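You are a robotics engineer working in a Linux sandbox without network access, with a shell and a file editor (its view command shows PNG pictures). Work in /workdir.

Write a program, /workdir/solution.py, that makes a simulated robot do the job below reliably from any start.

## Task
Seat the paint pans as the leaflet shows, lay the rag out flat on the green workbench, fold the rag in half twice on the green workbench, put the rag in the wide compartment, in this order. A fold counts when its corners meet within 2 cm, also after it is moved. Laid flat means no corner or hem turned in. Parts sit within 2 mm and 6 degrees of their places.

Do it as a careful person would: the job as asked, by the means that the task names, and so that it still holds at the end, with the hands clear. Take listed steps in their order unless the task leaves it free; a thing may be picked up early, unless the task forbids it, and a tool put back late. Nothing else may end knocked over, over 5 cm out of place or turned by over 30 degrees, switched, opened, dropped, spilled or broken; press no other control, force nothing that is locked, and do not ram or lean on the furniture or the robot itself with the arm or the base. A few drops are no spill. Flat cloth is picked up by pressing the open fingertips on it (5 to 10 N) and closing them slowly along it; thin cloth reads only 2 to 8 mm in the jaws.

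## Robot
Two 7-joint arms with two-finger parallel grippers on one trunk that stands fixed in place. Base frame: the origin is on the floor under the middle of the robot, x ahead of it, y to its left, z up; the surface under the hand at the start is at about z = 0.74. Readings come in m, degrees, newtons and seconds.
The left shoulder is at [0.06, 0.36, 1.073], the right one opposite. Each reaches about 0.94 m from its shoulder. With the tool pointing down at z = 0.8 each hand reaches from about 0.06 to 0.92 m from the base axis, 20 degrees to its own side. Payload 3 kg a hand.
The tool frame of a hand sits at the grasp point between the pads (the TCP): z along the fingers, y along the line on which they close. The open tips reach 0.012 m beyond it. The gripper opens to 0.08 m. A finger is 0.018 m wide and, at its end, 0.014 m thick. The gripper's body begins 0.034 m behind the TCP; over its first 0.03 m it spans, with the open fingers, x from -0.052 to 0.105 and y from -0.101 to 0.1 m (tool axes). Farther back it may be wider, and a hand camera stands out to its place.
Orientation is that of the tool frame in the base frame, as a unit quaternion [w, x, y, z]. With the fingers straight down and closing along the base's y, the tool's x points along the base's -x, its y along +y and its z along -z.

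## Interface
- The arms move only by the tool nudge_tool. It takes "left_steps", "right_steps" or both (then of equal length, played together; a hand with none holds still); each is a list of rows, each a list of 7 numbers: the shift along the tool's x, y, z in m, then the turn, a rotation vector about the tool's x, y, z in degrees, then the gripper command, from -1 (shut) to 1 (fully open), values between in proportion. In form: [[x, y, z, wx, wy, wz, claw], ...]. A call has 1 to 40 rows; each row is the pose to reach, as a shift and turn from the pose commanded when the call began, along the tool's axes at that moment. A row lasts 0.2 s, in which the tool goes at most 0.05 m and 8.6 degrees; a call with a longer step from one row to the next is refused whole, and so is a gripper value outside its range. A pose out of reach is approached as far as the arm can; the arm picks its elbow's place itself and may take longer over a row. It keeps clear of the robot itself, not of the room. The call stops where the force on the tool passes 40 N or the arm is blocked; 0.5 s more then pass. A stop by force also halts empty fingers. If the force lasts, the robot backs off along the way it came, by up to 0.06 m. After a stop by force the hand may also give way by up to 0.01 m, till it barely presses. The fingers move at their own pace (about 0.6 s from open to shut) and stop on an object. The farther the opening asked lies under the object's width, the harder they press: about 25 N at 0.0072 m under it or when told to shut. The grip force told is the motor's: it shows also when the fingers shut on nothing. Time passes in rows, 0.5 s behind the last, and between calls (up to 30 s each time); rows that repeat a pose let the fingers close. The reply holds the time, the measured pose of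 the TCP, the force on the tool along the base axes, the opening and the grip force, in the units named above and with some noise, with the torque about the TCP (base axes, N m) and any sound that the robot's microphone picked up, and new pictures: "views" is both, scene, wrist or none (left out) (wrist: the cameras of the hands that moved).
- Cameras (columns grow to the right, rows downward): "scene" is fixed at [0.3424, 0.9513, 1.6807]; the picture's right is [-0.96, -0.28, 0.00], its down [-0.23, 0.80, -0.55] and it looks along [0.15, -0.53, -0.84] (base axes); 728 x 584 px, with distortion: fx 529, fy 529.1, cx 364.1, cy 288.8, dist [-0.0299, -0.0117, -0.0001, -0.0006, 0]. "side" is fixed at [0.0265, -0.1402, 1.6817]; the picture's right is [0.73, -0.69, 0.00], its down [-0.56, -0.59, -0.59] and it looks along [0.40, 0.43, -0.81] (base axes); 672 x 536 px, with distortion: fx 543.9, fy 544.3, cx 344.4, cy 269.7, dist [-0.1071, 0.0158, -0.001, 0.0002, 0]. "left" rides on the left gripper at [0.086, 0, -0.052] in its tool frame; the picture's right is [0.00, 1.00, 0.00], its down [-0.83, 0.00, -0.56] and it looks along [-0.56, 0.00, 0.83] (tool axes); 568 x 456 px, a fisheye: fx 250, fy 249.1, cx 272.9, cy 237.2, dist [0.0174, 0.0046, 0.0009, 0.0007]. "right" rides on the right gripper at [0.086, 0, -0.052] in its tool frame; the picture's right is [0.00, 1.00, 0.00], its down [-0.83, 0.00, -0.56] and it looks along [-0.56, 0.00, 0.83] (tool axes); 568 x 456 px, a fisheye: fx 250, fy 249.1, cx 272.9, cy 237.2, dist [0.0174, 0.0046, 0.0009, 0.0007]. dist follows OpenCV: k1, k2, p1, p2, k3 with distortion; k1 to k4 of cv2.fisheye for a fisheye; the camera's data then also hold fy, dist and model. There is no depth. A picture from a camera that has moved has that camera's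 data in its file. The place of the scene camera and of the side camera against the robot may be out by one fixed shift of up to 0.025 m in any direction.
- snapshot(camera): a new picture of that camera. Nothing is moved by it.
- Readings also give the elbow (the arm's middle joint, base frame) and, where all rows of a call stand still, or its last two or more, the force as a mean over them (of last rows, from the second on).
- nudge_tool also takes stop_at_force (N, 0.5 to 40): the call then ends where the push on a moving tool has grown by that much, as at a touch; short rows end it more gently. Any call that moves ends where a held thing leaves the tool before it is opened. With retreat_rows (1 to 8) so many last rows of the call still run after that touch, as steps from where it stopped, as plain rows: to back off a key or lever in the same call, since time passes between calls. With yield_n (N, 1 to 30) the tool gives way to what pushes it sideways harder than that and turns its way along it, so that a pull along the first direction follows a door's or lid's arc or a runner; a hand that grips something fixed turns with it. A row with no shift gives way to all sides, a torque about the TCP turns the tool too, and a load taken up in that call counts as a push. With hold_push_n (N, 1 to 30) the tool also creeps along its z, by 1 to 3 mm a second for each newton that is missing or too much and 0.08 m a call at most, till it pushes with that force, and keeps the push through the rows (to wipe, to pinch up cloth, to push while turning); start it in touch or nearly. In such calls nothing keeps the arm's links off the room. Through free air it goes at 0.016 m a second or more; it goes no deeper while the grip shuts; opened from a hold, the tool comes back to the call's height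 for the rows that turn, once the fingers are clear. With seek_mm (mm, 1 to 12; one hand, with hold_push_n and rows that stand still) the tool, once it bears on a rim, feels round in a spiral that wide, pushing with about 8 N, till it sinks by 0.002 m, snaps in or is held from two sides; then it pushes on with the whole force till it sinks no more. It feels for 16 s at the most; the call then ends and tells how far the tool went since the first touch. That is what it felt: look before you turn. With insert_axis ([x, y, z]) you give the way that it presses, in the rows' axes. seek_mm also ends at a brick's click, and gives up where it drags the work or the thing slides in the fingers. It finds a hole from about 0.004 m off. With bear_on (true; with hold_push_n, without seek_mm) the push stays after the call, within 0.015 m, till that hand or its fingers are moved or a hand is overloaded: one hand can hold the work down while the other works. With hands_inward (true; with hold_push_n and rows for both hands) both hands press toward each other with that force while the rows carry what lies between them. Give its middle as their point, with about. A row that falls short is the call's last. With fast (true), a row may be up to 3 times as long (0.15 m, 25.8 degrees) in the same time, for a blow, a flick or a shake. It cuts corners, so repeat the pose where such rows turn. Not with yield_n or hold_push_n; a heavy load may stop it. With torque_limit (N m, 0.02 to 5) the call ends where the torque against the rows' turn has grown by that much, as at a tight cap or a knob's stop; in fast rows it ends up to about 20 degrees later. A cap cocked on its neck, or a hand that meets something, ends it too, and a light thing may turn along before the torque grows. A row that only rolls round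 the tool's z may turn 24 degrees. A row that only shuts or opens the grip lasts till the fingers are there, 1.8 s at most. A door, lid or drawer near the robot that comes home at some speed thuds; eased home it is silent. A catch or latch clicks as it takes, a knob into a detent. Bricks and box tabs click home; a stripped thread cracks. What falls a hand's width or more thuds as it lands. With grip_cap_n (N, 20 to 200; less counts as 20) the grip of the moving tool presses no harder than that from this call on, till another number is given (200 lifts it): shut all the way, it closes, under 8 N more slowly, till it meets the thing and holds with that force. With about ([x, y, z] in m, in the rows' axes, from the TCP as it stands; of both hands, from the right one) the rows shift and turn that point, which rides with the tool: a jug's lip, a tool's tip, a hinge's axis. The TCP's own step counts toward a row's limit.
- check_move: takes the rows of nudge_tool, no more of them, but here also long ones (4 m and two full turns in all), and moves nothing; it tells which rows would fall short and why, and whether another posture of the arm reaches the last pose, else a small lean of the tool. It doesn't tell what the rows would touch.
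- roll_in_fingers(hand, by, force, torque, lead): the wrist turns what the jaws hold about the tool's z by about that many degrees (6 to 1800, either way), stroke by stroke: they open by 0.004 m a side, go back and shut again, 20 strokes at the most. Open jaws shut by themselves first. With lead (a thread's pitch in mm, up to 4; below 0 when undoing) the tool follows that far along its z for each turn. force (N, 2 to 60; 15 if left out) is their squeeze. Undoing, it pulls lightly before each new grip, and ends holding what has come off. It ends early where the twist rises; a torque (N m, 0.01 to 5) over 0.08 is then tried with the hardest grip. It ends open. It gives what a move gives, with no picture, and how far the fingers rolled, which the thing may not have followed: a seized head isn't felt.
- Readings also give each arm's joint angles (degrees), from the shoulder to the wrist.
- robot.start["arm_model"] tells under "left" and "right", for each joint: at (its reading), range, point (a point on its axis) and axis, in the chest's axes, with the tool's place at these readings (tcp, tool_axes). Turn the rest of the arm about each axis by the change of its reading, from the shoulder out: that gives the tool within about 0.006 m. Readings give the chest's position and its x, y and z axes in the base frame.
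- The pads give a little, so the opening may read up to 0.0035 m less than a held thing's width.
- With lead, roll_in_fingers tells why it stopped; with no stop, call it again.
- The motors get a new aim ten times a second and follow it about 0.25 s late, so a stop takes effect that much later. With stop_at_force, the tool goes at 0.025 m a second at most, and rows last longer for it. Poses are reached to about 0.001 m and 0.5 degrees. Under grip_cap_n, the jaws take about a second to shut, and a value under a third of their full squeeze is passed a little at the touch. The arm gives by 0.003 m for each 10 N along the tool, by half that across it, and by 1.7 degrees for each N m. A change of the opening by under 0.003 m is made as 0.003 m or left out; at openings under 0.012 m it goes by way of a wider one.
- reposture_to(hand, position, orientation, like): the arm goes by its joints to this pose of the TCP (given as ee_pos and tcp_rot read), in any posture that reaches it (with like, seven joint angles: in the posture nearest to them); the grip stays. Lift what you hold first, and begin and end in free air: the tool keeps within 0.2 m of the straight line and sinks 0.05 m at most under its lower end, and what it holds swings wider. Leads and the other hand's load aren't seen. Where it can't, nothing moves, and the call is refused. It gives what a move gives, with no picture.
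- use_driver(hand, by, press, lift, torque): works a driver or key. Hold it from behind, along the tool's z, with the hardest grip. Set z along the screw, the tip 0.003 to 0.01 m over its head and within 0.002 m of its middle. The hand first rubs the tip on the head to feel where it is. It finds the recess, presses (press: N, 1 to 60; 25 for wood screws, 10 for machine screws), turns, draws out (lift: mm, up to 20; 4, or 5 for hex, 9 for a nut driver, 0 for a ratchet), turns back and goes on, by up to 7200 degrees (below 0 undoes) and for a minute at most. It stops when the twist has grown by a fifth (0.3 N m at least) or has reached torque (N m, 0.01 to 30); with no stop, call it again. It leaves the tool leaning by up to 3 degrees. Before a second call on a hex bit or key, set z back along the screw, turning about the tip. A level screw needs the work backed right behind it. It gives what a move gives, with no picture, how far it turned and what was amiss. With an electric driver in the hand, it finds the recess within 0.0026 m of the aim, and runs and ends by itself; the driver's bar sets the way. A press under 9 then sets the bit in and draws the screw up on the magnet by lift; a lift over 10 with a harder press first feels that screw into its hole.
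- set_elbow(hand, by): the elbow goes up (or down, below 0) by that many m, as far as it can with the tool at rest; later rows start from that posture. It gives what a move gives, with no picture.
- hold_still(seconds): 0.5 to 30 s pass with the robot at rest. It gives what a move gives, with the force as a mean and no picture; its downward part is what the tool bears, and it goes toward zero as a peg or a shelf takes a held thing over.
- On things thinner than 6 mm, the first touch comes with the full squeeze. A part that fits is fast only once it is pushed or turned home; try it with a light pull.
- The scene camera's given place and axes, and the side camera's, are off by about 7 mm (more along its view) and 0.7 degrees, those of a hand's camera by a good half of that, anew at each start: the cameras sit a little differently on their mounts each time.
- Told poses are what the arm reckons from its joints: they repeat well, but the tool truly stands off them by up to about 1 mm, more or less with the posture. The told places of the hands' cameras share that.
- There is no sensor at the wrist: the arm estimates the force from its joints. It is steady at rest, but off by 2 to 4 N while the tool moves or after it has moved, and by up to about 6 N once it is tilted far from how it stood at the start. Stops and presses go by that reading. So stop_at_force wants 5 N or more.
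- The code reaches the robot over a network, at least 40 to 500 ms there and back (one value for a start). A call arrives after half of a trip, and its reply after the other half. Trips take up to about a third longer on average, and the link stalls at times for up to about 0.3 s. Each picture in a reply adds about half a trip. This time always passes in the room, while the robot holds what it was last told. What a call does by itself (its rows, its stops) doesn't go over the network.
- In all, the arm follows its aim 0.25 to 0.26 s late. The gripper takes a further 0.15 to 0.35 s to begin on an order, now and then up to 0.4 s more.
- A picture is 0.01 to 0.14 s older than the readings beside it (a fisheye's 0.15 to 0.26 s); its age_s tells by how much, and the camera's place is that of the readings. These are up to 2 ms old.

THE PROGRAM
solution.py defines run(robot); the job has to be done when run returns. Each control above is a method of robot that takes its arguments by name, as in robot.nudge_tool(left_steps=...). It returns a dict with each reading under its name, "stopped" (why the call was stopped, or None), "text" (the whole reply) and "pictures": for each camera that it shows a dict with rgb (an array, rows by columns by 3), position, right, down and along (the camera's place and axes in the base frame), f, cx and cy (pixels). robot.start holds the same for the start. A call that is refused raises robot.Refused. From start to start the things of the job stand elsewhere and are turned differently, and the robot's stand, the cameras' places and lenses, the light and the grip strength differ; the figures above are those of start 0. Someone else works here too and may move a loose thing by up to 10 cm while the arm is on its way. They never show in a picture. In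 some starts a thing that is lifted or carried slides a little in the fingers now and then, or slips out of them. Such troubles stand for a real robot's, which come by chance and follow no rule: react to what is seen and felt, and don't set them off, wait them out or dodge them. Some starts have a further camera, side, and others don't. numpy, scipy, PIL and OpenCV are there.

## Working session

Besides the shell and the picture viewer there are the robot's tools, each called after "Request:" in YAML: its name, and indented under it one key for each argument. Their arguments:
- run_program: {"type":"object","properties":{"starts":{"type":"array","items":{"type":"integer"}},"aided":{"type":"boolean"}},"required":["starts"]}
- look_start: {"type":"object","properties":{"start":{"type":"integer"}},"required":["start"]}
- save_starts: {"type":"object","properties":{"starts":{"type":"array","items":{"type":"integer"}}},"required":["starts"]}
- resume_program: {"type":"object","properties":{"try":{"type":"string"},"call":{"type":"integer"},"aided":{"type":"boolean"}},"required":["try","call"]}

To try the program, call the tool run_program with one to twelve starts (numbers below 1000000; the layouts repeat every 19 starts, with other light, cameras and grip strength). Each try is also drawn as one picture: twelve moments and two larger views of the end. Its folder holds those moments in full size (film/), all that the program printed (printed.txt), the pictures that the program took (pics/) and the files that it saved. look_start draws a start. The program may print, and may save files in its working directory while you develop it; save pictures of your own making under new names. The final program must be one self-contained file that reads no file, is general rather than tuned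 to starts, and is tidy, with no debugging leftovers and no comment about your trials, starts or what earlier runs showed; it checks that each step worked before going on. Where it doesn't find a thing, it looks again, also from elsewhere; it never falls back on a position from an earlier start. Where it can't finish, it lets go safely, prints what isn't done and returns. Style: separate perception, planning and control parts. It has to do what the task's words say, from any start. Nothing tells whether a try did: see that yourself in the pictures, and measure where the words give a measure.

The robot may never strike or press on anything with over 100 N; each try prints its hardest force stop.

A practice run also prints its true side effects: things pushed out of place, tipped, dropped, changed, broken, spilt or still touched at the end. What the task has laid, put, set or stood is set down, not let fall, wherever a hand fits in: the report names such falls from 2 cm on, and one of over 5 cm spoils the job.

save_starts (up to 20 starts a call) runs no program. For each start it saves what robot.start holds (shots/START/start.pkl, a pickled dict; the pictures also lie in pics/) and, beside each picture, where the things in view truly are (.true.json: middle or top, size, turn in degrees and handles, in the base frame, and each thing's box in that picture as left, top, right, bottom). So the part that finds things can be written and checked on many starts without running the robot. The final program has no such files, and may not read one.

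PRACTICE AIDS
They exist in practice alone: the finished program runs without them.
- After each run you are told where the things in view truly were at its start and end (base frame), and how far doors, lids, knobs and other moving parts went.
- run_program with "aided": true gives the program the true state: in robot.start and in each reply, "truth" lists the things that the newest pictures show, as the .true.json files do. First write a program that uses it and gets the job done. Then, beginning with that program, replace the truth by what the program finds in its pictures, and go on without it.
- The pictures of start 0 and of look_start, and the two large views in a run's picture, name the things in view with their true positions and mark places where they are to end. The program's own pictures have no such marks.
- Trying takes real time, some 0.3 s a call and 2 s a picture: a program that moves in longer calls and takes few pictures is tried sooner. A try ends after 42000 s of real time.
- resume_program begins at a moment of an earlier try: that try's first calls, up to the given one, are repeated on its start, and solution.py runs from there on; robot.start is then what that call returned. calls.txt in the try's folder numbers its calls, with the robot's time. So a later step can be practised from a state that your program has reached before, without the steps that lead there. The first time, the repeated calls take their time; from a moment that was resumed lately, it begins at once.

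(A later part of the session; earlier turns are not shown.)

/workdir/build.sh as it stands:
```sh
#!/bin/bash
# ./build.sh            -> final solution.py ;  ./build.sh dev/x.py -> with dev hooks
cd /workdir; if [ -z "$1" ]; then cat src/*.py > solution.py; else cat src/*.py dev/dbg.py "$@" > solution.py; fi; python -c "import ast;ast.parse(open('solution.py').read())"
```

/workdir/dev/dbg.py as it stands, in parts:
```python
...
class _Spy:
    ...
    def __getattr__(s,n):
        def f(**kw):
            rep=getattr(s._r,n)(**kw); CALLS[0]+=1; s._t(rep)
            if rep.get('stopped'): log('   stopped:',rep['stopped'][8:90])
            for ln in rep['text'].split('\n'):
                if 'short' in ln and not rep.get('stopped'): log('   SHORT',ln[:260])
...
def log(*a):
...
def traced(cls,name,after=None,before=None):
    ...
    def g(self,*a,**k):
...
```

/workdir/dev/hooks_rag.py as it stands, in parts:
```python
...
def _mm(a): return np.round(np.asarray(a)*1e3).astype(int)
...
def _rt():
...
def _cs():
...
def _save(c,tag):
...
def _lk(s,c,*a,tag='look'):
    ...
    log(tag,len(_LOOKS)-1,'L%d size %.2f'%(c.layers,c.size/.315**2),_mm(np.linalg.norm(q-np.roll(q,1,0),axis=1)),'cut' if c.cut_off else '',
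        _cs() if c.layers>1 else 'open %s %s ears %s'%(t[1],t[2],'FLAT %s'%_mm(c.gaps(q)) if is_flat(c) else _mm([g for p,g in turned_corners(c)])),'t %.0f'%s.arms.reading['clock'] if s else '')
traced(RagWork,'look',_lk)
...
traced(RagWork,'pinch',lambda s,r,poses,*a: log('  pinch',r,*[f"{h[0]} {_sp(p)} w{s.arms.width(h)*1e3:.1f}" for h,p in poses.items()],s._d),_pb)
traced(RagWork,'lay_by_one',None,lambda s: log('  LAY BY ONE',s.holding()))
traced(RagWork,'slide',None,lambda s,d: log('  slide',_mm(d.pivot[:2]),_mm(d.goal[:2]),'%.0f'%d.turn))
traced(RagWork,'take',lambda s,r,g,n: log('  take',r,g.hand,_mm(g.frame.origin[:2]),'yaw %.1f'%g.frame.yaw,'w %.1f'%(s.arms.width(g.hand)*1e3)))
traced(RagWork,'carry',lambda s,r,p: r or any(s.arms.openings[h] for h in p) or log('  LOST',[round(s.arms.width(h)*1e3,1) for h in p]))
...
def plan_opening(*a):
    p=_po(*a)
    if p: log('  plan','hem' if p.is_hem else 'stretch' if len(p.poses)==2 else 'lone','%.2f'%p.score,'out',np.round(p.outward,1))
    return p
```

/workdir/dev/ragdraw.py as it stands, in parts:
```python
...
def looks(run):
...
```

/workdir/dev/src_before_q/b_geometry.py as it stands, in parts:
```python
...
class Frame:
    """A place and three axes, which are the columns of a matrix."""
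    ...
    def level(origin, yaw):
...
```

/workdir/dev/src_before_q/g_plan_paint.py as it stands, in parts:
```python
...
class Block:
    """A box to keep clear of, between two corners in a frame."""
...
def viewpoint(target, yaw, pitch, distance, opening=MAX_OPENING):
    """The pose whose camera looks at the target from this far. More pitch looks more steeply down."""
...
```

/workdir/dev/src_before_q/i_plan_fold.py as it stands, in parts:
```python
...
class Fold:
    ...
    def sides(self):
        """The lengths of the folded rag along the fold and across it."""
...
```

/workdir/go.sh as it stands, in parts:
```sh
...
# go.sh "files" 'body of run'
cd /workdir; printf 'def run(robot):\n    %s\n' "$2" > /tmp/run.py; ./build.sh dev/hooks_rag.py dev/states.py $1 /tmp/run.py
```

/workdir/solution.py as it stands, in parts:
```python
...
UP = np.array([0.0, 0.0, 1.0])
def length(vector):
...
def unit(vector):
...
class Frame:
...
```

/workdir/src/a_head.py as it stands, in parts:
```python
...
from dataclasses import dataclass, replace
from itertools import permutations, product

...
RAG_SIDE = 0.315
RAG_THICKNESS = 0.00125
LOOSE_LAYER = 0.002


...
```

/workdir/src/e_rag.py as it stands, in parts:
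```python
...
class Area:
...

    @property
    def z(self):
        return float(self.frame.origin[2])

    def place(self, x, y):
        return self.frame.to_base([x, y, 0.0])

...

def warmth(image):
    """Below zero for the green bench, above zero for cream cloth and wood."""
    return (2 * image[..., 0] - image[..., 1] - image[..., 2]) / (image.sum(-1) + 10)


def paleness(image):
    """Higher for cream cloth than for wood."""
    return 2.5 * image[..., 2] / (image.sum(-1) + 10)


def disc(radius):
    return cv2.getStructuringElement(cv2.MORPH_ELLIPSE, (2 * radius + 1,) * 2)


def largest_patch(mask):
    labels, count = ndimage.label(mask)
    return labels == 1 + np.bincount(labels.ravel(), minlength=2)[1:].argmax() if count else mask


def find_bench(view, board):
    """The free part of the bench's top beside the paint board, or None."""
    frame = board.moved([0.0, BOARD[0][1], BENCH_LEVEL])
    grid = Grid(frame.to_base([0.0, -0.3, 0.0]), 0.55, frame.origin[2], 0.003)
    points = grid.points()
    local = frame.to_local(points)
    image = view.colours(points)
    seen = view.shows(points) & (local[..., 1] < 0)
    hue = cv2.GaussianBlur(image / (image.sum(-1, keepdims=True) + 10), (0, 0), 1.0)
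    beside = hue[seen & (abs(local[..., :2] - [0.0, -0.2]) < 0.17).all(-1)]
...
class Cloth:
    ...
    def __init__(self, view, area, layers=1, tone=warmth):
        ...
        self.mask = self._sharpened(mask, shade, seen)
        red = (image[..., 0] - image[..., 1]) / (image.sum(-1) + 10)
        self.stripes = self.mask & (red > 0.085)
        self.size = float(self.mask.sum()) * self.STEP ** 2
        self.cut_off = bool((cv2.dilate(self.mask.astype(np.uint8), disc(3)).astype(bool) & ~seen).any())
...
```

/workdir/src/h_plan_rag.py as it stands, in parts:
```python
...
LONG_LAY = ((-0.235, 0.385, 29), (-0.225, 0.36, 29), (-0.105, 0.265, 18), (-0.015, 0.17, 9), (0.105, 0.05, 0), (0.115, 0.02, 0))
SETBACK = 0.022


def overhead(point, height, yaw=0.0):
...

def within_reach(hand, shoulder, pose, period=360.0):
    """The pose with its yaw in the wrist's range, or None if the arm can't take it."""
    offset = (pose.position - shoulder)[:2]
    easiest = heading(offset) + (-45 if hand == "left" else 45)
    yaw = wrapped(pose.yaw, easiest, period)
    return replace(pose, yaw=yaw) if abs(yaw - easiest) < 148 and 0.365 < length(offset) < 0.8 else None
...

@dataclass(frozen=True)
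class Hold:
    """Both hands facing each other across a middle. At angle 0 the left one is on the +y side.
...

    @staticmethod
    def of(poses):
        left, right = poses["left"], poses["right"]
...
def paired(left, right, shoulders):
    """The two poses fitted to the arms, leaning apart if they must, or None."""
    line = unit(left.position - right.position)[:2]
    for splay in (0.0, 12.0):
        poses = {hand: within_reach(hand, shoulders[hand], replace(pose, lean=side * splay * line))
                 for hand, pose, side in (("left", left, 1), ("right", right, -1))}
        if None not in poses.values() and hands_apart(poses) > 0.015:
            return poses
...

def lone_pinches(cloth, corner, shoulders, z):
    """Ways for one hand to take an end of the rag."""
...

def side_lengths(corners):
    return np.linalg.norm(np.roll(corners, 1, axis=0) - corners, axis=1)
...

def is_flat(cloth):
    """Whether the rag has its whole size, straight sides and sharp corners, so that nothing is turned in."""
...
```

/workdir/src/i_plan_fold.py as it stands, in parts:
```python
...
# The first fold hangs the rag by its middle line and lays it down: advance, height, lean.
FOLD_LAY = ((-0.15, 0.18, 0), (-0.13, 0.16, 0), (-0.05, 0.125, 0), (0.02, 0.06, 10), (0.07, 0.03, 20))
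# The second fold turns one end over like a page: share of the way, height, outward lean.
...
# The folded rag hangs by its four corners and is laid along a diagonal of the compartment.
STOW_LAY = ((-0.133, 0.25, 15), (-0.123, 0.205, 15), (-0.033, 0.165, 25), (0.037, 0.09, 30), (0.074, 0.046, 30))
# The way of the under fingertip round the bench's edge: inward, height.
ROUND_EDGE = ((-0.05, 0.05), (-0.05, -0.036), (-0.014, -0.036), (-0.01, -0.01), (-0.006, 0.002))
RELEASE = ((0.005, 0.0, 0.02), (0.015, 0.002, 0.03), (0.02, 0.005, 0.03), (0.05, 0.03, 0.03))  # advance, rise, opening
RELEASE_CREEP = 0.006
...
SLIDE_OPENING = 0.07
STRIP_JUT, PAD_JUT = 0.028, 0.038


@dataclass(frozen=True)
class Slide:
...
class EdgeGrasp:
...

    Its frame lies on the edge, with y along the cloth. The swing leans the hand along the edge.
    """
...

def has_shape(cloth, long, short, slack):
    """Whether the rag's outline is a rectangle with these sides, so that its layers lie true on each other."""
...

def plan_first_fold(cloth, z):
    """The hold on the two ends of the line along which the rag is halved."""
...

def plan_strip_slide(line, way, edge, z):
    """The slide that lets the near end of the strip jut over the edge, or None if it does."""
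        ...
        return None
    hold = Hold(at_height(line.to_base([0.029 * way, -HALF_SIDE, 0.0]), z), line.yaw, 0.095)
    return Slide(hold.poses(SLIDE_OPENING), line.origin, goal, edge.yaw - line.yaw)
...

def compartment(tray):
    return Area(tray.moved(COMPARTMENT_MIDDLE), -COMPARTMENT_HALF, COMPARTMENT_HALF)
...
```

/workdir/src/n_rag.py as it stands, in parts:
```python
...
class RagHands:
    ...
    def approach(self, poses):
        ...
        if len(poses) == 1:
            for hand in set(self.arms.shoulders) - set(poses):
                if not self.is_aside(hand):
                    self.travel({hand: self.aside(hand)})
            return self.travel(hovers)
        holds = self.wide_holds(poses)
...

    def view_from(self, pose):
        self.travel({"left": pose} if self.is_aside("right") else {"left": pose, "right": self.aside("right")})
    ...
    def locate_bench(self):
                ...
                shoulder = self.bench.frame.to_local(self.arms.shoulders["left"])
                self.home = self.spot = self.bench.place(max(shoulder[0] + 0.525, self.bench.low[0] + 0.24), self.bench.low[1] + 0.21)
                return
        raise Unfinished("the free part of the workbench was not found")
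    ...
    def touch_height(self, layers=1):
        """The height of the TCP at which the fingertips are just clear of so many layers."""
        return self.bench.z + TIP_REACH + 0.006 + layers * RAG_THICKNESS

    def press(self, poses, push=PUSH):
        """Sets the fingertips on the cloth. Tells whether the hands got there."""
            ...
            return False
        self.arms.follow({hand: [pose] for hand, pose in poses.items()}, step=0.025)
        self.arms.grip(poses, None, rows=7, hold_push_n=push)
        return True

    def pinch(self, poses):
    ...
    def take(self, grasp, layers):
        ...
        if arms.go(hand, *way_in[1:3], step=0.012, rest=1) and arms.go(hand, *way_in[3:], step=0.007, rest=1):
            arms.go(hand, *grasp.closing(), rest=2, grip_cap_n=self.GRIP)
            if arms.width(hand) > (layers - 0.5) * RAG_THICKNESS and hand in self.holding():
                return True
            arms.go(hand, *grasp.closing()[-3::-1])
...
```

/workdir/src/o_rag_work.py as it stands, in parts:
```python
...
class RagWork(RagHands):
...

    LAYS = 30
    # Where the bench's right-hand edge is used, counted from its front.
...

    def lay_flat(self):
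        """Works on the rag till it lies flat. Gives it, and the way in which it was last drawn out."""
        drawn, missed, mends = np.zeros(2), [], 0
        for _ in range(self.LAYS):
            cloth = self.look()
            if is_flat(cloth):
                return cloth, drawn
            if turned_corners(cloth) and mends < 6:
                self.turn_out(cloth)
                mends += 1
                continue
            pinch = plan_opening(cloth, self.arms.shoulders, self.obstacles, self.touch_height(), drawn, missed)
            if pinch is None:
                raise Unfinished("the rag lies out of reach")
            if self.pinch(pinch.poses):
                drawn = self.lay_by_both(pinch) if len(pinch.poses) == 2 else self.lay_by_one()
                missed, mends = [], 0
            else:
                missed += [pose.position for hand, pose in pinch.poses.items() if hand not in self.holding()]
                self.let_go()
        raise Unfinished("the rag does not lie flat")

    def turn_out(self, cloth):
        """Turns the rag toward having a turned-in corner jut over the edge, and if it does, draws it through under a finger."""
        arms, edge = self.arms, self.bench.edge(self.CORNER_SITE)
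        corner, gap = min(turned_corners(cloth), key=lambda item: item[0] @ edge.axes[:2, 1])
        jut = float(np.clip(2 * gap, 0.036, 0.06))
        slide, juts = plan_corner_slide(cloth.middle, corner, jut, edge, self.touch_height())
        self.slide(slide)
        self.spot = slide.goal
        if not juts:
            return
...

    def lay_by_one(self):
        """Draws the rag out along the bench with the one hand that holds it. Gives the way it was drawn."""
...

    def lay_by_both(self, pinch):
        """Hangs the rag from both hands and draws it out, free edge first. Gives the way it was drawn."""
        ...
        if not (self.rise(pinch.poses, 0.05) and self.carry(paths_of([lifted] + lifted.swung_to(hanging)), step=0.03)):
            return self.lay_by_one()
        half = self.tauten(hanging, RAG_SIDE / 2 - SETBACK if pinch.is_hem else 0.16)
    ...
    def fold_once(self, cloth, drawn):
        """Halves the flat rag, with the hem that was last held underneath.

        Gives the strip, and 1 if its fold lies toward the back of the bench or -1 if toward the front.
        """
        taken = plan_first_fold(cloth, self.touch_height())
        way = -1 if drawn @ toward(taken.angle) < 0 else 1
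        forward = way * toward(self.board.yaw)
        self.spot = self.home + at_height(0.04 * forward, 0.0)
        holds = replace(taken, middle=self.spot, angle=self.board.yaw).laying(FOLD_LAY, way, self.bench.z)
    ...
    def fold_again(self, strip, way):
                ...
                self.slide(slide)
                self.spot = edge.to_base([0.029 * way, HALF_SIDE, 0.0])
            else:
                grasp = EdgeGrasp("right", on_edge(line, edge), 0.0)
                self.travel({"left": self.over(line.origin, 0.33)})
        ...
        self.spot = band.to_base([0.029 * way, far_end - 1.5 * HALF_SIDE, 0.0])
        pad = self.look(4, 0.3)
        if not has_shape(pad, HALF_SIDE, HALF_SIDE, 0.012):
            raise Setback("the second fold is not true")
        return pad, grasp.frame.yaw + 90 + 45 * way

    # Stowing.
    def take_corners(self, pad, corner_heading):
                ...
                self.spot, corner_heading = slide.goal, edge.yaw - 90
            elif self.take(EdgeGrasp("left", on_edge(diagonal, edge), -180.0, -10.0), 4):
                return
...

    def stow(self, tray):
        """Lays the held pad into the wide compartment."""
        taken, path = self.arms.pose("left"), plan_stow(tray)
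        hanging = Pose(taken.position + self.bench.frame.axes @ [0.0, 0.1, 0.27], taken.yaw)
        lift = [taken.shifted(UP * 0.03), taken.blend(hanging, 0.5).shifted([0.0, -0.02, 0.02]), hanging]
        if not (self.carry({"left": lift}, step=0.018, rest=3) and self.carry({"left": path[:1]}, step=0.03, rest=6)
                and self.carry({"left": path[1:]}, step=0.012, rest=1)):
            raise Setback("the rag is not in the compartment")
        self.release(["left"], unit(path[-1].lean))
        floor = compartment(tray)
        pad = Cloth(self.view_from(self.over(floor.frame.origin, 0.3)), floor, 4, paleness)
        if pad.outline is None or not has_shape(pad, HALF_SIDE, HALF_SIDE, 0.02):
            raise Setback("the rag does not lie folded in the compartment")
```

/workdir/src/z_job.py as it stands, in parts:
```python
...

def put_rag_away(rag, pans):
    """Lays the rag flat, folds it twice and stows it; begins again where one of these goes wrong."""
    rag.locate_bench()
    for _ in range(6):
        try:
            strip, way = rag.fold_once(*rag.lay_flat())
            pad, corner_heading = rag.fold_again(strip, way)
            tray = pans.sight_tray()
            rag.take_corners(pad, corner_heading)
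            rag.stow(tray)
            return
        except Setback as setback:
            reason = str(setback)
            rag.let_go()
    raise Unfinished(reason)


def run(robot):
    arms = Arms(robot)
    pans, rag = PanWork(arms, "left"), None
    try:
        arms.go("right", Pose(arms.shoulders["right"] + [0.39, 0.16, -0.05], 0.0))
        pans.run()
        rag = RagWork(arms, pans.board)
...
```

View /workdir/v/a.png

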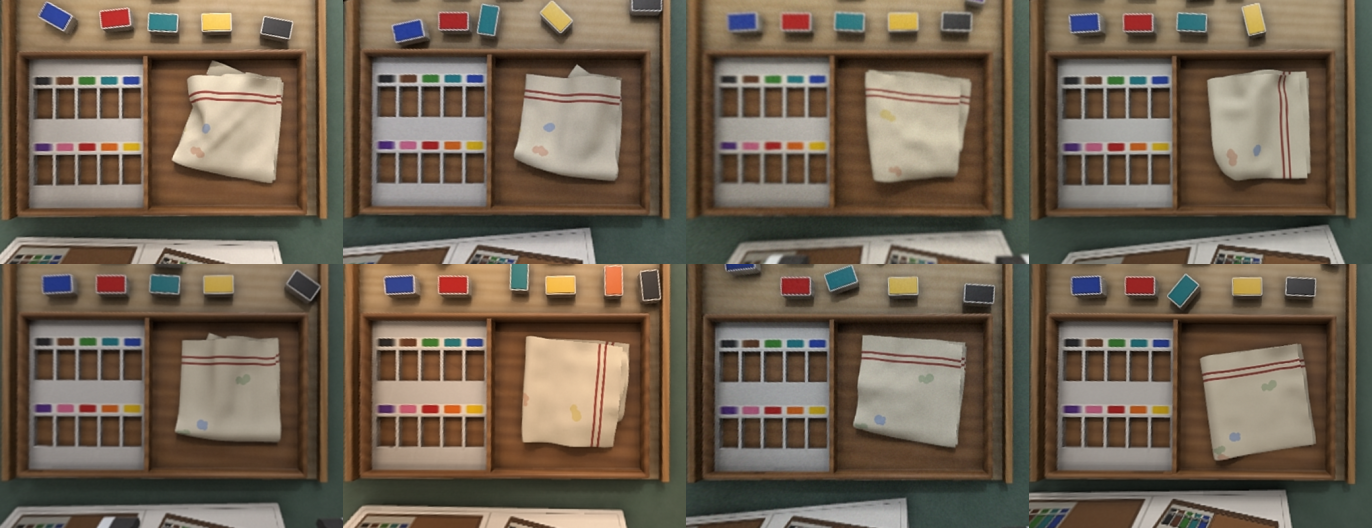

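```bash
cd /workdir && cp -r src dev/src_048 && python - <<'E'
import re
def sub(path, old, new, count=1):
    s=open(path).read(); assert old in s, (path, old[:60]); open(path,'w').write(s.replace(old,new) if count==0 else s.replace(old,new,count))

# ---- perception
sub('src/e_rag.py','''def warmth(image):
    """Below zero for the green bench, above zero for cream cloth and wood."""
    return (2 * image[..., 0] - image[..., 1] - image[..., 2]) / (image.sum(-1) + 10)


def paleness(image):
    """Higher for cream cloth than for wood."""
    return 2.5 * image[..., 2] / (image.sum(-1) + 10)


def disc(radius):
    return cv2.getStructuringElement(cv2.MORPH_ELLIPSE, (2 * radius + 1,) * 2)
''','''def disc(radius):
    return cv2.getStructuringElement(cv2.MORPH_ELLIPSE, (2 * radius + 1,) * 2)


def hues(image):
    return image / (image.sum(-1, keepdims=True) + 10)


def warmth(image):
    """Below zero for the green bench, above zero for cream cloth and wood."""
    return hues(image) @ np.float32([2, -1, -1])


def paleness(image):
    """Higher for cream cloth than for wood, also across its stripes."""
    return cv2.morphologyEx(cv2.GaussianBlur(2.5 * hues(image)[..., 2], (0, 0), 1.0), cv2.MORPH_CLOSE, disc(8))
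''')
sub('src/e_rag.py','hue = cv2.GaussianBlur(image / (image.sum(-1, keepdims=True) + 10), (0, 0), 1.0)','hue = cv2.GaussianBlur(hues(image), (0, 0), 1.0)')
sub('src/e_rag.py','''@dataclass(frozen=True)
class Corner:''','''def cover(view, point, hue):
    """What share of the ground round a point has this hue."""
    image = view.colours(Grid(point, 0.04, point[2], 0.002).points())
    return float((np.linalg.norm(cv2.GaussianBlur(hues(image), (0, 0), 1.0) - hue, axis=-1) < 0.02).mean())


@dataclass(frozen=True)
class Corner:''')
sub('src/e_rag.py','''        red = (image[..., 0] - image[..., 1]) / (image.sum(-1) + 10)
        self.stripes = self.mask & (red > 0.085)
''','''        self.hues = hues(image)
        self.stripes = self.mask & (self.hues[..., 0] - self.hues[..., 1] > 0.085)
''')
sub('src/e_rag.py','''    @staticmethod
    def _sharpened''','''    @property
    def hue(self):
        return np.median(self.hues[self.mask], axis=0)

    @staticmethod
    def _sharpened''')

# ---- planning: opening
sub('src/h_plan_rag.py','''SETBACK = 0.022
''','''SETBACK = 0.022
CORNER_SLACK = 0.008
''')
sub('src/h_plan_rag.py','''    """The two poses fitted to the arms, leaning apart if they must, or None."""
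    line = unit(left.position - right.position)[:2]
    for splay in (0.0, 12.0):
        poses = {hand: within_reach(hand, shoulders[hand], replace(pose, lean=side * splay * line))''','''    """The two poses fitted to the arms, leaning apart if they must, or None."""
    line = (left.position - right.position)[:2]
    if line[1] < 0.08 and length(line) < 0.215:
        return None
    for splay in (0.0, 12.0):
        poses = {hand: within_reach(hand, shoulders[hand], replace(pose, lean=side * splay * unit(line)))''')
s=open('src/h_plan_rag.py').read()
a=s.index('def lone_pinches'); b=s.index('def side_lengths')
s=s[:a]+'''def lone_pinches(pose, outward, shoulders, score):
    """The ways in which one hand can take this pose."""
    reached = {hand: pose and within_reach(hand, shoulder, pose, period=180) for hand, shoulder in shoulders.items()}
    return [Pinch({hand: pose}, outward, score) for hand, pose in reached.items() if pose]


def inner_pose(cloth, corner, z):
    """The pose well inside a corner, where the fingers take only the top layer, or None if it is off the cloth."""
    spot = corner.point + 0.075 * corner.inward
    is_inside = cloth.grid.read(cloth.mask, spot[None])[0] > 0.5 and cloth.gaps([spot])[0] > 0.025
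    return Pose(at_height(spot, z), heading(corner.inward) + 90, opening=0.043) if is_inside else None


class Progress:
    """What the work of opening the rag has come to so far."""

    def __init__(self):
        self.drawn = np.zeros(2)
        self.sizes = []
        self.missed = []

    def stalled(self, cloth):
        """How many lays in a row have set out from a rag about as open as this."""
        return sum(1 for _ in takewhile(lambda size: abs(size - cloth.size) < 0.06 * RAG_SIDE ** 2, reversed(self.sizes)))

    def note_lay(self, cloth, pinch, drawn):
        self.sizes = self.sizes + [cloth.size] if len(pinch.poses) == 2 else []
        self.drawn, self.missed = drawn, []


def plan_opening(cloth, progress, shoulders, obstacles, z):
    """The pinch most likely to open the rag further: by a hem if one shows, else by two ends.

    Of like hems the one is preferred that hung free the last time, since that lands clean.
    Places where the fingers have just missed the cloth are shunned. A rag that stays doubled
    is lifted by its top layer alone, so that the others fall away.
    """
    stalled = progress.stalled(cloth)

    def merit(pinch):
        value = pinch.score * (1 - min(0.85, 0.15 + 0.22 * stalled) * (pinch.outward @ progress.drawn))
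        for hand, pose in pinch.poses.items():
            reach = length((pose.position - shoulders[hand])[:2])
            value *= np.exp(-(max(0.0, reach - 0.75, 0.41 - reach) / 0.06) ** 2)
            value *= 0.35 ** sum(length(pose.position - place) < 0.02 for place in progress.missed)
        return value * (0.4 if is_under_forearm(pinch.poses, shoulders) else 1.0)

    def has_room(pinch):
        return all(cloth.area.holds(pose.position, 0.03) and clearance(pose, obstacles) > 0.005 for pose in pinch.poses.values())

    corners, pinches = cloth.corners(), []
    for corner in corners:
        pinches += lone_pinches(end_pose(cloth, corner, corner.inward, z), -corner.inward, shoulders, 0.01 * (1 + corner.trust))
        if stalled >= 3 and cloth.size < 0.75 * RAG_SIDE ** 2:
            pinches += lone_pinches(inner_pose(cloth, corner, z), -corner.inward, shoulders, 3 * (0.3 + corner.trust))
    for left, right in permutations(corners, 2):
        pinches += [hem_pinch(left, right, shoulders, z), stretch_pinch(cloth, left, right, shoulders, z)]
    return max(filter(has_room, filter(None, pinches)), key=merit, default=None)


def plan_lone_lay(hand, pinch, shoulder, home):
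    """The poses that draw the rag out aslant over its home from one hand, free edge first."""
    forward, taken = toward(home.yaw - 40), pinch.poses[hand]
    side = 1 if pinch.outward @ toward(taken.yaw + 90) > 0 else -1
    yaw = wrapped(heading(forward) - 90 * side, easiest_yaw(hand, home.origin - shoulder))
    return [Pose(home.origin + at_height(advance * forward, height), yaw, lean * forward) for advance, height, lean in LONG_LAY], forward


'''+s[b:]
s=s.replace('''def within_reach(hand, shoulder, pose, period=360.0):
    """The pose with its yaw in the wrist's range, or None if the arm can't take it."""
    offset = (pose.position - shoulder)[:2]
    easiest = heading(offset) + (-45 if hand == "left" else 45)
''','''def easiest_yaw(hand, offset):
    """The yaw in the middle of the wrist's range, for a hand at this offset from its shoulder."""
    return heading(offset) - 45 * SIDES[hand]


def within_reach(hand, shoulder, pose, period=360.0):
    """The pose with its yaw in the wrist's range, or None if the arm can't take it."""
    offset = (pose.position - shoulder)[:2]
    easiest = easiest_yaw(hand, offset)
''')
a=s.index('def is_flat')
s=s[:a]+'''def is_open(cloth):
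    """Whether the rag lies in one layer, though its corners and hems may stand up or be turned in."""
    box = cloth.box()
    return cloth.size > 0.94 * RAG_SIDE ** 2 and abs(side_lengths(box) - RAG_SIDE).max() < 0.014 and cloth.gaps(box).max() < 0.034


def is_whole(cloth):
    """Whether the rag has its whole size and straight sides."""
    quad = cloth.quad()
    hems = np.concatenate([quad + share * (np.roll(quad, 1, axis=0) - quad) for share in np.linspace(0.1, 0.9, 40)])
    return (cloth.size > 0.97 * RAG_SIDE ** 2 and side_lengths(quad).min() > RAG_SIDE - 0.016 and skew(quad) < 0.015
            and cloth.gaps(hems).max() < 0.012)


def is_flat(cloth):
    """Whether the rag is whole and has sharp corners, so that nothing is turned in."""
    return is_whole(cloth) and cloth.gaps(cloth.quad()).max() < CORNER_SLACK


def turned_corners(cloth, slack):
    """Of a rag that lies open but for its corners: where the faulty ones belong, and how far the outline is from there."""
    if not is_open(cloth) or cloth.size < 0.96 * RAG_SIDE ** 2:
        return []
    box = cloth.box()
    gaps = cloth.gaps(box)
    faulty = (gaps > slack + 0.007) | (cloth.gaps(cloth.quad()) >= slack)
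    return list(zip(box[faulty], gaps[faulty]))


def plan_tamp(corner, inward, shoulders, z):
    """The hand that best reaches a corner, and the poses in which its shut fingers come over it from inside."""
    hand = min(shoulders, key=lambda hand: abs(length(corner - shoulders[hand][:2]) - 0.6))
    yaw = wrapped(heading(inward), -20.0 * SIDES[hand], 90)
    return hand, [Pose(at_height(corner + inset * inward, z + rise), yaw, opening=0.0) for inset, rise in TAMPING]
'''
s=s.replace('SETBACK = 0.022\n','''# The way of fingers that press a corner down: inset, height.
TAMPING = ((0.036, 0.05), (0.036, 0.012), (0.015, 0.001))
SETBACK = 0.022
''')
open('src/h_plan_rag.py','w').write(s)
sub('src/a_head.py','import permutations, product','import permutations, product, takewhile')

# ---- planning: folds
p='src/i_plan_fold.py'
sub(p,'FOLD_LAY = ((-0.15, 0.18, 0), (-0.13, 0.16, 0), (-0.05, 0.125, 0), (0.02, 0.06, 10), (0.07, 0.03, 20))',
 'FOLD_LAY = ((-0.24, 0.192, 15), (-0.228, 0.172, 15), (-0.09, 0.148, 5), (-0.04, 0.12, 5), (0.02, 0.06, 10), (0.07, 0.03, 20))')
sub(p,'STOW_LAY = ((-0.133, 0.25, 15), (-0.123, 0.205, 15), (-0.033, 0.165, 25), (0.037, 0.09, 30), (0.074, 0.046, 30))',
 'STOW_LAY = ((-0.146, 0.25, 15), (-0.136, 0.205, 15), (-0.046, 0.165, 25), (0.024, 0.09, 30), (0.061, 0.046, 30))')
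sub(p,'''# The way of the under fingertip round the bench's edge: inward, height.
ROUND_EDGE = ((-0.05, 0.05), (-0.05, -0.036), (-0.014, -0.036), (-0.01, -0.01), (-0.006, 0.002))
''','''# Where the under fingertip holds cloth that juts over the bench's edge: inward, height.
EDGE_HOLD = (-0.006, 0.002)
''')
sub(p,'STRIP_JUT, PAD_JUT = 0.028, 0.038\n','''STRIP_JUT, PAD_JUT = 0.028, 0.038
# The top half of the first fold comes out this much too long; the strip is taken this far toward its open side.
FOLD_EXCESS, STRIP_OFFSET = 0.005, 0.012
''')
s=open(p).read()
a=s.index('    Its frame lies on the edge'); b=s.index('def has_shape')
s=s[:a]+'''    Its frame lies on the edge, with y along the cloth. The hand leans outward, and by its swing along the edge.
    """
    hand: str
    frame: Frame
    lean: float = 35.0
    swing: float = 0.0

    def pose(self, inward, height, lean, opening=None):
        """The pose with the tip of the under finger at this place."""
        pose = Pose(np.zeros(3), self.frame.yaw, (self.frame.axes @ [self.swing, -lean, 0.0])[:2], opening)
        _, closing, along = pose.frame.axes.T
        return pose.shifted(self.frame.to_base([0.0, inward, height]) - TIP_REACH * along + closing * (opening or 0.002) / 2)

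    def way_in(self):
        """The poses that take the under finger round the edge, as deep as the other one allows."""
        depth = 0.01 - MAX_OPENING * np.sin(np.radians(self.lean))
        places = ((-0.048, 0.05), (-0.048, depth), (-0.014, depth), (-0.01, -0.01), EDGE_HOLD)
        return [self.pose(*place, self.lean, MAX_OPENING) for place in places]

    def closing(self):
        """The poses that shut the fingers while the under one stands still."""
        return [self.pose(*EDGE_HOLD, self.lean, opening) for opening in (*np.linspace(0.072, 0.014, 8), 0.0, 0.0)]

    def arc(self, far_end, span):
        """The poses that bring the held end of a strip of this span onto its far end, which lies so far inward."""
        start = EDGE_HOLD[0]
        way = 2 * (far_end - start) - span - RELEASE_CREEP
        return [self.pose(start + share * way, height, lean) for share, height, lean in FOLD_ARC]


'''+s[b:]
a=s.index('def plan_first_fold'); b=s.index('def plan_strip_slide')
s=s[:a]+'''def plan_first_fold(cloth, drawn, z):
    """The hold on the ends of the line along which the rag is halved, and the way to lay it: 1 forward, -1 backward.

    The hem that was last held comes to lie underneath.
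    """
    quad = cloth.quad()
    middles = (quad + np.roll(quad, 1, axis=0)) / 2
    holds = [Hold(at_height((a + b) / 2, z), wrapped(heading(a - b) - 90, 0.0, 180), length(a - b) / 2 - SETBACK)
             for a, b in (middles[::2], middles[1::2])]
    hold = min(holds, key=lambda hold: abs(hold.angle))
    way = -1 if drawn @ toward(hold.angle) < 0 else 1
    return replace(hold, middle=hold.middle - at_height(way * FOLD_EXCESS / 2 * toward(hold.angle), 0.0)), way


def strip_line(strip, way, edge):
    """The frame at the far end of the once folded rag, on the line along which it is taken."""
    frame = strip.frame(edge.yaw)
    return frame.moved([-STRIP_OFFSET * way, strip.reach(frame), 0.0])


'''+s[b:]
s=s.replace('line.to_base([0.029 * way, -HALF_SIDE, 0.0])','line.to_base([STRIP_OFFSET * way, -HALF_SIDE, 0.0])')
s=s.replace('''def compartment(tray):''','''def plan_corner_grasp(frame, shoulder):
    """The left hand's grasp of the four corners, leaning outward as far as its arm reaches."""
    grasps = [EdgeGrasp("left", frame, lean, swing) for lean, swing in ((35, -10), (33, -13), (30, -15), (27, -15))]
    return next((grasp for grasp in grasps if length(grasp.way_in()[1].backed(WRIST_LENGTH).position - shoulder) < 0.79), grasps[-1])


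def compartment(tray):''')
s+='''

def fetching_spots(tray):
    """Places in the box where both fingers can close on level ground: in the wide compartment, and along the rows of pans."""
    floor = [tray.to_base(COMPARTMENT_MIDDLE + [x, y, 0.0]) for x, y in product(np.linspace(-0.05, 0.05, 5), repeat=2)]
    return floor + [seat_frame(tray, well).origin for well in (1, 2, 3, 6, 7, 8)]
'''
open(p,'w').write(s)

# ---- control
p='src/n_rag.py'
sub(p,'''                self.home = self.spot = self.bench.place(max(shoulder[0] + 0.525, self.bench.low[0] + 0.24), self.bench.low[1] + 0.21)
''','''                self.home = self.spot = self.bench.place(max(shoulder[0] + 0.525, self.bench.low[0] + 0.24), self.bench.low[1] + 0.21)
''')
sub(p,'''        self.arms.follow({hand: [pose] for hand, pose in poses.items()}, step=0.025)
        self.arms.grip(poses, None, rows=7, hold_push_n=push)
        return True
''','''        self.arms.follow({hand: [pose.shifted(UP * 0.006)] for hand, pose in poses.items()}, step=0.022)
        self.arms.grip(poses, None, rows=9, hold_push_n=self.PUSH)
        return True

    def tamp(self, corners, middle, layers=1):
        """Presses corners down, so that one that stands up is laid outward."""
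        plans = [plan_tamp(corner, unit(middle - corner), self.arms.shoulders, self.touch_height(layers)) for corner in corners]
        for hand, path in sorted(plans, key=lambda plan: plan[0]):
            self.make_room(hand)
            if self.travel({hand: path[0]}):
                self.arms.go(hand, *path[1:], step=0.013)
                self.arms.grip([hand], None, rows=6, hold_push_n=self.PUSH)
''')
sub(p,'def press(self, poses, push=PUSH):','def press(self, poses):')
sub(p,'''            for hand in set(self.arms.shoulders) - set(poses):
                if not self.is_aside(hand):
                    self.travel({hand: self.aside(hand)})
            return self.travel(hovers)''','''            self.make_room(*poses)
            return self.travel(hovers)''')
sub(p,'''    def view_from(self, pose):''','''    def make_room(self, hand):
        """Takes the other hand out of this one's way."""
        for other in set(SIDES) - {hand}:
            if not self.is_aside(other):
                self.travel({other: self.aside(other).opened(0.05)})

    def view_from(self, pose):''')
sub(p,'''            arms.go(hand, *grasp.closing(), rest=2, grip_cap_n=self.GRIP)
            if arms.width(hand) > (layers - 0.5) * RAG_THICKNESS and hand in self.holding():''','''            arms.go(hand, *grasp.closing(), rest=2, grip_cap_n=self.GRIP)
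            arms.grip([hand], 0.0, rows=4)
            if arms.width(hand) > (layers - 0.5) * SQUEEZED_LAYER:''')
sub('src/a_head.py','RAG_THICKNESS = 0.00125\nLOOSE_LAYER = 0.002\n','SQUEEZED_LAYER, PRESSED_LAYER, LOOSE_LAYER = 0.0011, 0.00125, 0.002\n')
sub(p,'layers * RAG_THICKNESS','layers * PRESSED_LAYER')

p='src/o_rag_work.py'
s=open(p).read()
s=s.replace('LAYS = 30','MOST_STEPS, MOST_MENDS = 70, 6')
a=s.index('    def lay_flat'); b=s.index('    def turn_out')
s=s[:a]+'''    def lay_flat(self):
        """Works on the rag till it lies flat. Gives it, and the way in which it was last drawn out."""
        progress, mends, tamped = Progress(), 0, False
        for _ in range(self.MOST_STEPS):
            cloth = self.look()
            if tamped and is_flat(cloth):
                return cloth, progress.drawn
            turned_in = turned_corners(cloth, CORNER_SLACK if tamped else CORNER_SLACK + 0.002)
            if turned_in and mends < self.MOST_MENDS:
                self.turn_out(cloth, turned_in)
                mends, tamped = mends + 1, False
            elif is_open(cloth) and is_whole(cloth) and not (turned_in or tamped):
                self.tamp(cloth.quad(), cloth.middle)
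                tamped = True
            else:
                self.lay_anew(cloth, progress)
                mends, tamped = 0, False
        raise Unfinished("the rag does not lie flat")

    def lay_anew(self, cloth, progress):
        """Takes the rag up and draws it out over the bench."""
        pinch = plan_opening(cloth, progress, self.arms.shoulders, self.obstacles, self.touch_height())
        if pinch is None:
            raise Unfinished("the rag lies out of reach")
        if self.pinch(pinch.poses):
            progress.note_lay(cloth, pinch, self.lay_by_both(pinch) if len(pinch.poses) == 2 else self.lay_by_one(pinch))
        else:
            progress.missed += [pose.position for hand, pose in pinch.poses.items() if hand not in self.holding()]
            self.let_go()

'''+s[b:]
s=s.replace('def turn_out(self, cloth):','def turn_out(self, cloth, turned_in):').replace('min(turned_corners(cloth), key','min(turned_in, key')
a=s.index('    def lay_by_one'); b=s.index('    def lay_by_both')
s=s[:a]+'''    def lay_by_one(self, pinch):
        """Draws the rag out along the bench with the one hand that holds it. Gives the way it was drawn."""
        arms = self.arms
        for hand in self.holding():
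            self.rise(pinch.poses, max(0.0, self.bench.z + self.SAFE_HEIGHT - arms.pose(hand).position[2]))
            self.part_hands()
            self.make_room(hand)
            path, forward = plan_lone_lay(hand, pinch, arms.shoulders[hand], replace(self.bench.frame, origin=self.home))
            raised = arms.pose(hand).blend(path[0], 0.3).at(path[0].position[2])
            if self.carry({hand: [raised, path[0]]}, step=0.03, rest=5) and self.carry({hand: path[1:]}, step=0.018):
                self.spread([hand], forward)
                self.spot = self.home
                return forward
        self.let_go()
        return np.zeros(2)

'''+s[b:]
s=s.replace('return self.lay_by_one()','return self.lay_by_one(pinch)')
s=s.replace('''        """Halves the flat rag, with the hem that was last held underneath.

        Gives the strip, and 1 if its fold lies toward the back of the bench or -1 if toward the front.
        """
        taken = plan_first_fold(cloth, self.touch_height())
        way = -1 if drawn @ toward(taken.angle) < 0 else 1
''','''        """Halves the flat rag. Gives the strip, and 1 if its fold lies toward the back of the bench or -1 if toward the front."""
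        taken, way = plan_first_fold(cloth, drawn, self.touch_height())
''')
s=s.replace('self.home + at_height(0.04 * forward, 0.0)','self.home + at_height(0.04 * forward, 0.0)')
s=s.replace('0.029 * way','STRIP_OFFSET * way').replace('EdgeGrasp("right", on_edge(line, edge), 0.0)','EdgeGrasp("right", on_edge(line, edge))')
s=s.replace('''        pad = self.look(4, 0.3)
        if not has_shape(pad, HALF_SIDE, HALF_SIDE, 0.012):
            raise Setback("the second fold is not true")
        return pad, grasp.frame.yaw + 90 + 45 * way
''','''        corner_heading, pad = grasp.frame.yaw + 90 + 45 * way, self.look(4, 0.3)
        self.tamp([max(pad.quad(), key=lambda corner: corner @ toward(corner_heading))], pad.middle, 4)
        pad = self.look(4, 0.3)
        if not has_shape(pad, HALF_SIDE, HALF_SIDE, 0.012):
            raise Setback("the second fold is not true")
        return pad, corner_heading
''')
s=s.replace('''elif self.take(EdgeGrasp("left", on_edge(diagonal, edge), -180.0, -10.0), 4):''','''elif self.take(plan_corner_grasp(on_edge(diagonal, edge), self.arms.shoulders["left"]), 4):''')
a=s.index('    def stow(')
s=s[:a]+'''    def stow(self, tray):
        """Lays the held pad into the wide compartment. Tells whether it lies there as it was folded."""
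        taken, path = self.arms.pose("left"), plan_stow(tray)
        hanging = Pose(taken.position + self.bench.frame.axes @ [0.0, 0.1, 0.27], taken.yaw)
        lift = [taken.shifted(UP * 0.03), taken.blend(hanging, 0.5).shifted([0.0, -0.02, 0.02]), hanging]
        if (self.carry({"left": lift}, step=0.018, rest=3) and self.carry({"left": path[:1]}, step=0.03, rest=6)
                and self.carry({"left": path[1:]}, step=0.012, rest=1)):
            self.release(["left"], unit(path[-1].lean))
        floor = compartment(tray)
        pad = Cloth(self.view_from(self.over(floor.frame.origin, 0.3)), floor, 4, paleness)
        return pad.outline is not None and has_shape(pad, HALF_SIDE, HALF_SIDE, 0.02)

    def fetch(self, tray, hue):
        """Takes the rag back onto the bench if it lies in the box."""
        for _ in range(4):
            view = self.view_from(self.over(tray.to_base([0.03, 0.12, 0.0])))
            spot = max(fetching_spots(tray), key=lambda spot: cover(view, spot, hue))
            if cover(view, spot, hue) < 0.4:
                return
            pose = Pose(at_height(spot, spot[2] - self.bench.z + self.touch_height(4)), tray.yaw, opening=0.06)
            if self.pinch({"left": pose}):
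                self.lay_by_one(Pinch({"left": pose}, tray.axes[:2, 1], 0.0))
            else:
                self.let_go()
'''
open(p,'w').write(s)

p='src/z_job.py'
sub(p,'''            rag.stow(tray)
            return
''','''            if rag.stow(tray):
                return
            rag.fetch(tray, pad.hue)
            raise Setback("the rag does not lie folded in the compartment")
''')

# ---- hooks
p='dev/hooks_rag.py'
sub(p,"'FLAT %s'%_mm(c.gaps(q)) if is_flat(c) else _mm([g for p,g in turned_corners(c)]))","('FLAT' if is_flat(c) else 'WHOLE' if is_whole(c) else 'OPEN')+' %s z %s'%(_mm(c.gaps(q)),None if t[0] is None else _mm(t[0][:,2]-.74)) if is_open(c) else '')")
sub(p,"traced(RagWork,'lay_by_one',None,lambda s: log(","traced(RagWork,'tamp',None,lambda s,*a: log('  tamp'))\ntraced(RagWork,'fetch',None,lambda s,*a: log('== FETCH'))\ntraced(RagWork,'lay_by_one',None,lambda s,p: log(")
sub(p,"'stretch' if len(p.poses)==2 else 'lone'","'stretch' if len(p.poses)==2 else 'lone' if p.score<.5 else 'inner'")
sub(p,"'yaw %.1f'%g.frame.yaw,","'yaw %.1f lean %.0f'%(g.frame.yaw,g.lean),")
sub('dev/dbg.py',"            if rep.get('stopped'): log('   stopped:',rep['stopped'][8:90])\n","""            st=rep.get('stopped') or ''
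            if st and 'changed by as much' not in st: log('   stopped:',st[8:90])
            if 'passed its limit' in st: log('   FORCE',n,{k:v for k,v in kw.items() if 'steps' not in k},[(h,rep[h+'_ee_pos'],rep[h+'_ft_force'],rep[h+'_joint angles']) for h in SIDES])
""")
E
./build.sh && python -m pyflakes solution.py 2>&1 | head; grep -n "RAG_THICKNESS" -r src
```

```text
python3.13: No module named pyflakes
```

```bash
cd /workdir && python - <<'E'
p='src/z_job.py'; s=open(p).read()
a=s.index('def put_rag_away'); b=s.index('def run')
s=s[:a]+'''def put_rag_away(rag, pans):
    """Lays the rag flat, folds it twice and stows it; begins again where one of these goes wrong."""
    rag.locate_bench()
    carried = None
    for _ in range(6):
        try:
            if carried:
                rag.fetch(pans.sight_tray(), carried.hue)
                carried = None
            strip, way = rag.fold_once(*rag.lay_flat())
            pad, corner_heading = rag.fold_again(strip, way)
            tray = pans.sight_tray()
            rag.take_corners(pad, corner_heading)
            carried = pad
            rag.stow(tray)
            return
        except Setback as setback:
            reason = str(setback)
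            rag.let_go()
    raise Unfinished(reason)


'''+s[b:]
open(p,'w').write(s)
p='src/o_rag_work.py'; s=open(p).read()
s=s.replace('''        return pad.outline is not None and has_shape(pad, HALF_SIDE, HALF_SIDE, 0.02)
''','''        if pad.outline is None or not has_shape(pad, HALF_SIDE, HALF_SIDE, 0.02):
            raise Setback("the rag does not lie folded in the compartment")
''').replace('compartment. Tells whether it lies there as it was folded.','compartment.')
open(p,'w').write(s)
E
python - <<'E'
exec(open('/workdir/dev/lib.py').read()); exec(open('/workdir/dev/ragdraw.py').read())
for r in ['48:0','48:12','48:14','48:32','48:17','48:26','48:5','48:9','48:3','57:32']:
    Ls=looks(r); k=[i for i,l in enumerate(Ls) if 'stowed' in l['tag']][0]; L=Ls[k]; v=L['view']; a=L['area']
    c=Cloth(v,a,4,paleness); P=[l for l in Ls[:k] if l['layers']==4][0]; pad=Cloth(P['view'],P['area'],4)
    tray=a.frame.moved(-COMPARTMENT_MIDDLE); cv=[cover(v,s,pad.hue) for s in fetching_spots(tray)]
    T=L['truth'][0]; gap=max(length(T[i]-T[j]) for i in range(4) for j in range(i))
    q=c.quad(); print(r,'gap %.0f'%(gap*1e3),has_shape(c,HALF_SIDE,HALF_SIDE,.02),'size %.2f'%(c.size/HALF_SIDE**2),np.round(side_lengths(q)*1e3),'skew %.0f'%(skew(q)*1e3),'dh %.3f'%length(c.hue-pad.hue),'cover %.2f %.2f'%(max(cv[:25]),max(cv[25:])))
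E
```

```text
48:0 gap 18 False size 0.90 [138. 151. 155. 156.] skew 3 dh 0.002 cover 1.00 0.19
48:12 gap 19 False size 0.91 [141. 111. 156. 153.] skew 11 dh 0.010 cover 1.00 0.10
48:14 gap 24 True size 0.94 [151. 163. 149. 153.] skew 9 dh 0.002 cover 0.94 0.16
48:32 gap 14 False size 0.94 [152. 135. 164. 142.] skew 10 dh 0.002 cover 1.00 0.17
48:17 gap 23 False size 0.94 [160. 169. 125. 141.] skew 9 dh 0.001 cover 1.00 0.21
48:26 gap 17 False size 0.94 [156. 152. 149. 137.] skew 9 dh 0.002 cover 1.00 0.15
48:5 gap 12 True size 0.93 [142. 142. 158. 152.] skew 4 dh 0.003 cover 1.00 0.14
48:9 gap 16 False size 0.98 [156. 153. 133. 156.] skew 11 dh 0.001 cover 1.00 0.30
48:3 gap 9 True size 0.96 [153. 140. 155. 161.] skew 6 dh 0.002 cover 1.00 0.14
57:32 gap 15 True size 0.97 [151. 150. 159. 156.] skew 2 dh 0.003 cover 0.99 0.12
```

```bash
cd /workdir && cat > dev/full.py <<'E'
def _close(s,target,yaw,tag):
    for pitch,dist in ((-15,.125),(26,.15)):
        class C: pass
        c=C(); c.view=s.view_from(viewpoint(target,yaw,pitch,dist)); c.area=s.bench; c.layers=0; _save(c,tag)
_stow=RagWork.stow
def _stow2(s,tray):
    try: _stow(s,tray)
    except Setback:
        if _rt()[0] is None or _rt()[0][:,1].min()<tray.origin[1]+.09: raise
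    _close(s,compartment(tray).frame.to_base([-.062,.062,.006]),-45.,'close')
RagWork.stow=_stow2
RagWork.MOST_STEPS=26
_fo=RagWork.fold_once; _N=[0]
_lf=RagWork.lay_flat
def _lf2(s):
    _N[0]+=1
    if _N[0]>2: raise Unfinished('dev cap')
    return _lf(s)
RagWork.lay_flat=_lf2
traced(PanWork,'run',lambda s,r: log('== PANS t %.0f'%s.arms.reading['clock']))
_run=run
def run(robot):
    _run(_Spy(robot)); log('== DONE',_cs())
E
sed -i "/traced(Arms,'unwind'/d" dev/hooks_pan.py
cp /tmp/seq2.py /tmp/seq.py dev/ 
./build.sh dev/hooks_pan.py dev/hooks_rag.py dev/full.py && python - <<'E'
exec(open('/workdir/dev/lib.py').read()); exec(open('/workdir/dev/ragdraw.py').read())
sh={'left':np.array([.06,.36,1.073]),'right':np.array([.06,-.36,1.073])}
for r,idx in (('48:14',(2,4,5)),('48:12',(5,7,9)),('48:8',(90,))):
    Ls=looks(r)
    for i in idx:
        L=Ls[i]; c=Cloth(L['view'],L['area']); pr=Progress(); pr.sizes=[c.size]*3; pr.drawn=np.array([-1.,0])
        p=plan_opening(c,pr,sh,[],.759); print(r,i,'%.2f'%p.score,{h:(np.round(q.position,2),round(q.yaw)) for h,q in p.poses.items()})
        for h in p.poses: path,f=plan_lone_lay(h,p,sh[h],Frame.level([.585,.015,.74],0)); print('   ',h,round(path[0].yaw))
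for edge in ((.41,-.195),(.36,-.245)):
    g=plan_corner_grasp(Frame.level([*edge,.74],0),sh['left']); print(g.lean,g.swing,[np.round(p.position,3) for p in g.way_in()][:3],length(g.way_in()[1].backed(WRIST_LENGTH).position-sh['left']))
c=Cloth(Ls[90]['view'],Ls[90]['area']); print(is_open(c),is_whole(c),turned_corners(c,.008),plan_first_fold(c,np.array([1.,0]),.759)); print(plan_tamp(c.quad()[0],unit(c.middle-c.quad()[0]),sh,.759))
E
```

```text
Traceback (most recent call last):
  File "<stdin>", line 7, in <module>
  File "SRC", line 1105, in plan_opening
  File "SRC", line 1096, in has_room
  File "SRC", line 1096, in <genexpr>
  File "SRC", line 766, in clearance
ValueError: min() iterable argument is empty
```

```bash
cd /workdir && python - <<'E'
exec(open('/workdir/dev/lib.py').read()); exec(open('/workdir/dev/ragdraw.py').read())
sh={'left':np.array([.06,.36,1.073]),'right':np.array([.06,-.36,1.073])}
ob=[Block(Frame.level([.5,.53,.76],0),*BOARD)]
for r,idx in (('48:14',(2,4,5)),('48:12',(5,7,9)),('48:8',(90,))):
    Ls=looks(r)
    for i in idx:
        L=Ls[i]; c=Cloth(L['view'],L['area']); pr=Progress(); pr.sizes=[c.size]*3; pr.drawn=np.array([-1.,0])
        p=plan_opening(c,pr,sh,ob,.759); print(r,i,'%.2f'%p.score,{h:(np.round(q.position,2),round(q.yaw)) for h,q in p.poses.items()})
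        for h in p.poses: path,f=plan_lone_lay(h,p,sh[h],Frame.level([.585,.015,.74],0)); print('   ',h,round(path[0].yaw))
for edge in ((.41,-.195),(.36,-.245)):
    g=plan_corner_grasp(Frame.level([*edge,.74],0),sh['left']); print(g.lean,g.swing,[np.round(p.position,3) for p in g.way_in()][:3],length(g.way_in()[1].backed(WRIST_LENGTH).position-sh['left']))
c=Cloth(Ls[90]['view'],Ls[90]['area']); print(is_open(c),is_whole(c),turned_corners(c,.008),plan_first_fold(c,np.array([1.,0]),.759)); print(plan_tamp(c.quad()[0],unit(c.middle-c.quad()[0]),sh,.759))
E
```

```text
48:14 2 1.20 {'left': (array([0.62, 0.19, 0.76]), -66)}
    left -130
48:14 4 1.12 {'left': (array([0.57, 0.21, 0.76]), -51)}
    left -130
48:14 5 3.14 {'left': (array([0.44, 0.04, 0.76]), -33)}
    left 50
48:12 5 3.85 {'left': (array([0.57, 0.19, 0.76]), -32)}
    left -130
48:12 7 3.87 {'left': (array([0.58, 0.19, 0.76]), -28)}
    left -130
48:12 9 3.82 {'left': (array([0.57, 0.19, 0.76]), -35)}
    left -130
48:8 90 0.28 {'left': (array([0.67, 0.08, 0.76]), -67), 'right': (array([ 0.67, -0.17,  0.76]), 86)}
    left -130
    right 50
35 -10 [array([ 0.41, -0.22,  0.82]), array([ 0.41, -0.22,  0.74]), array([ 0.41, -0.18,  0.74])] 0.7807620190765042
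30 -15 [array([ 0.35, -0.26,  0.82]), array([ 0.35, -0.26,  0.74]), array([ 0.35, -0.23,  0.74])] 0.782858321393523
True False [] (Hold(middle=array([ 0.54, -0.04,  0.76]), angle=1.1112468899159467, half=0.1311218832361004, splay=0.0, lean=0.0), 1)
('left', [Pose(position=array([ 0.42, -0.16,  0.81]), yaw=-47.621179765605916, lean=(0.0, 0.0), opening=0.0), Pose(position=array([ 0.42, -0.16,  0.77]), yaw=-47.621179765605916, lean=(0.0, 0.0), opening=0.0), Pose(position=array([ 0.4 , -0.18,  0.76]), yaw=-47.621179765605916, lean=(0.0, 0.0), opening=0.0)])
```

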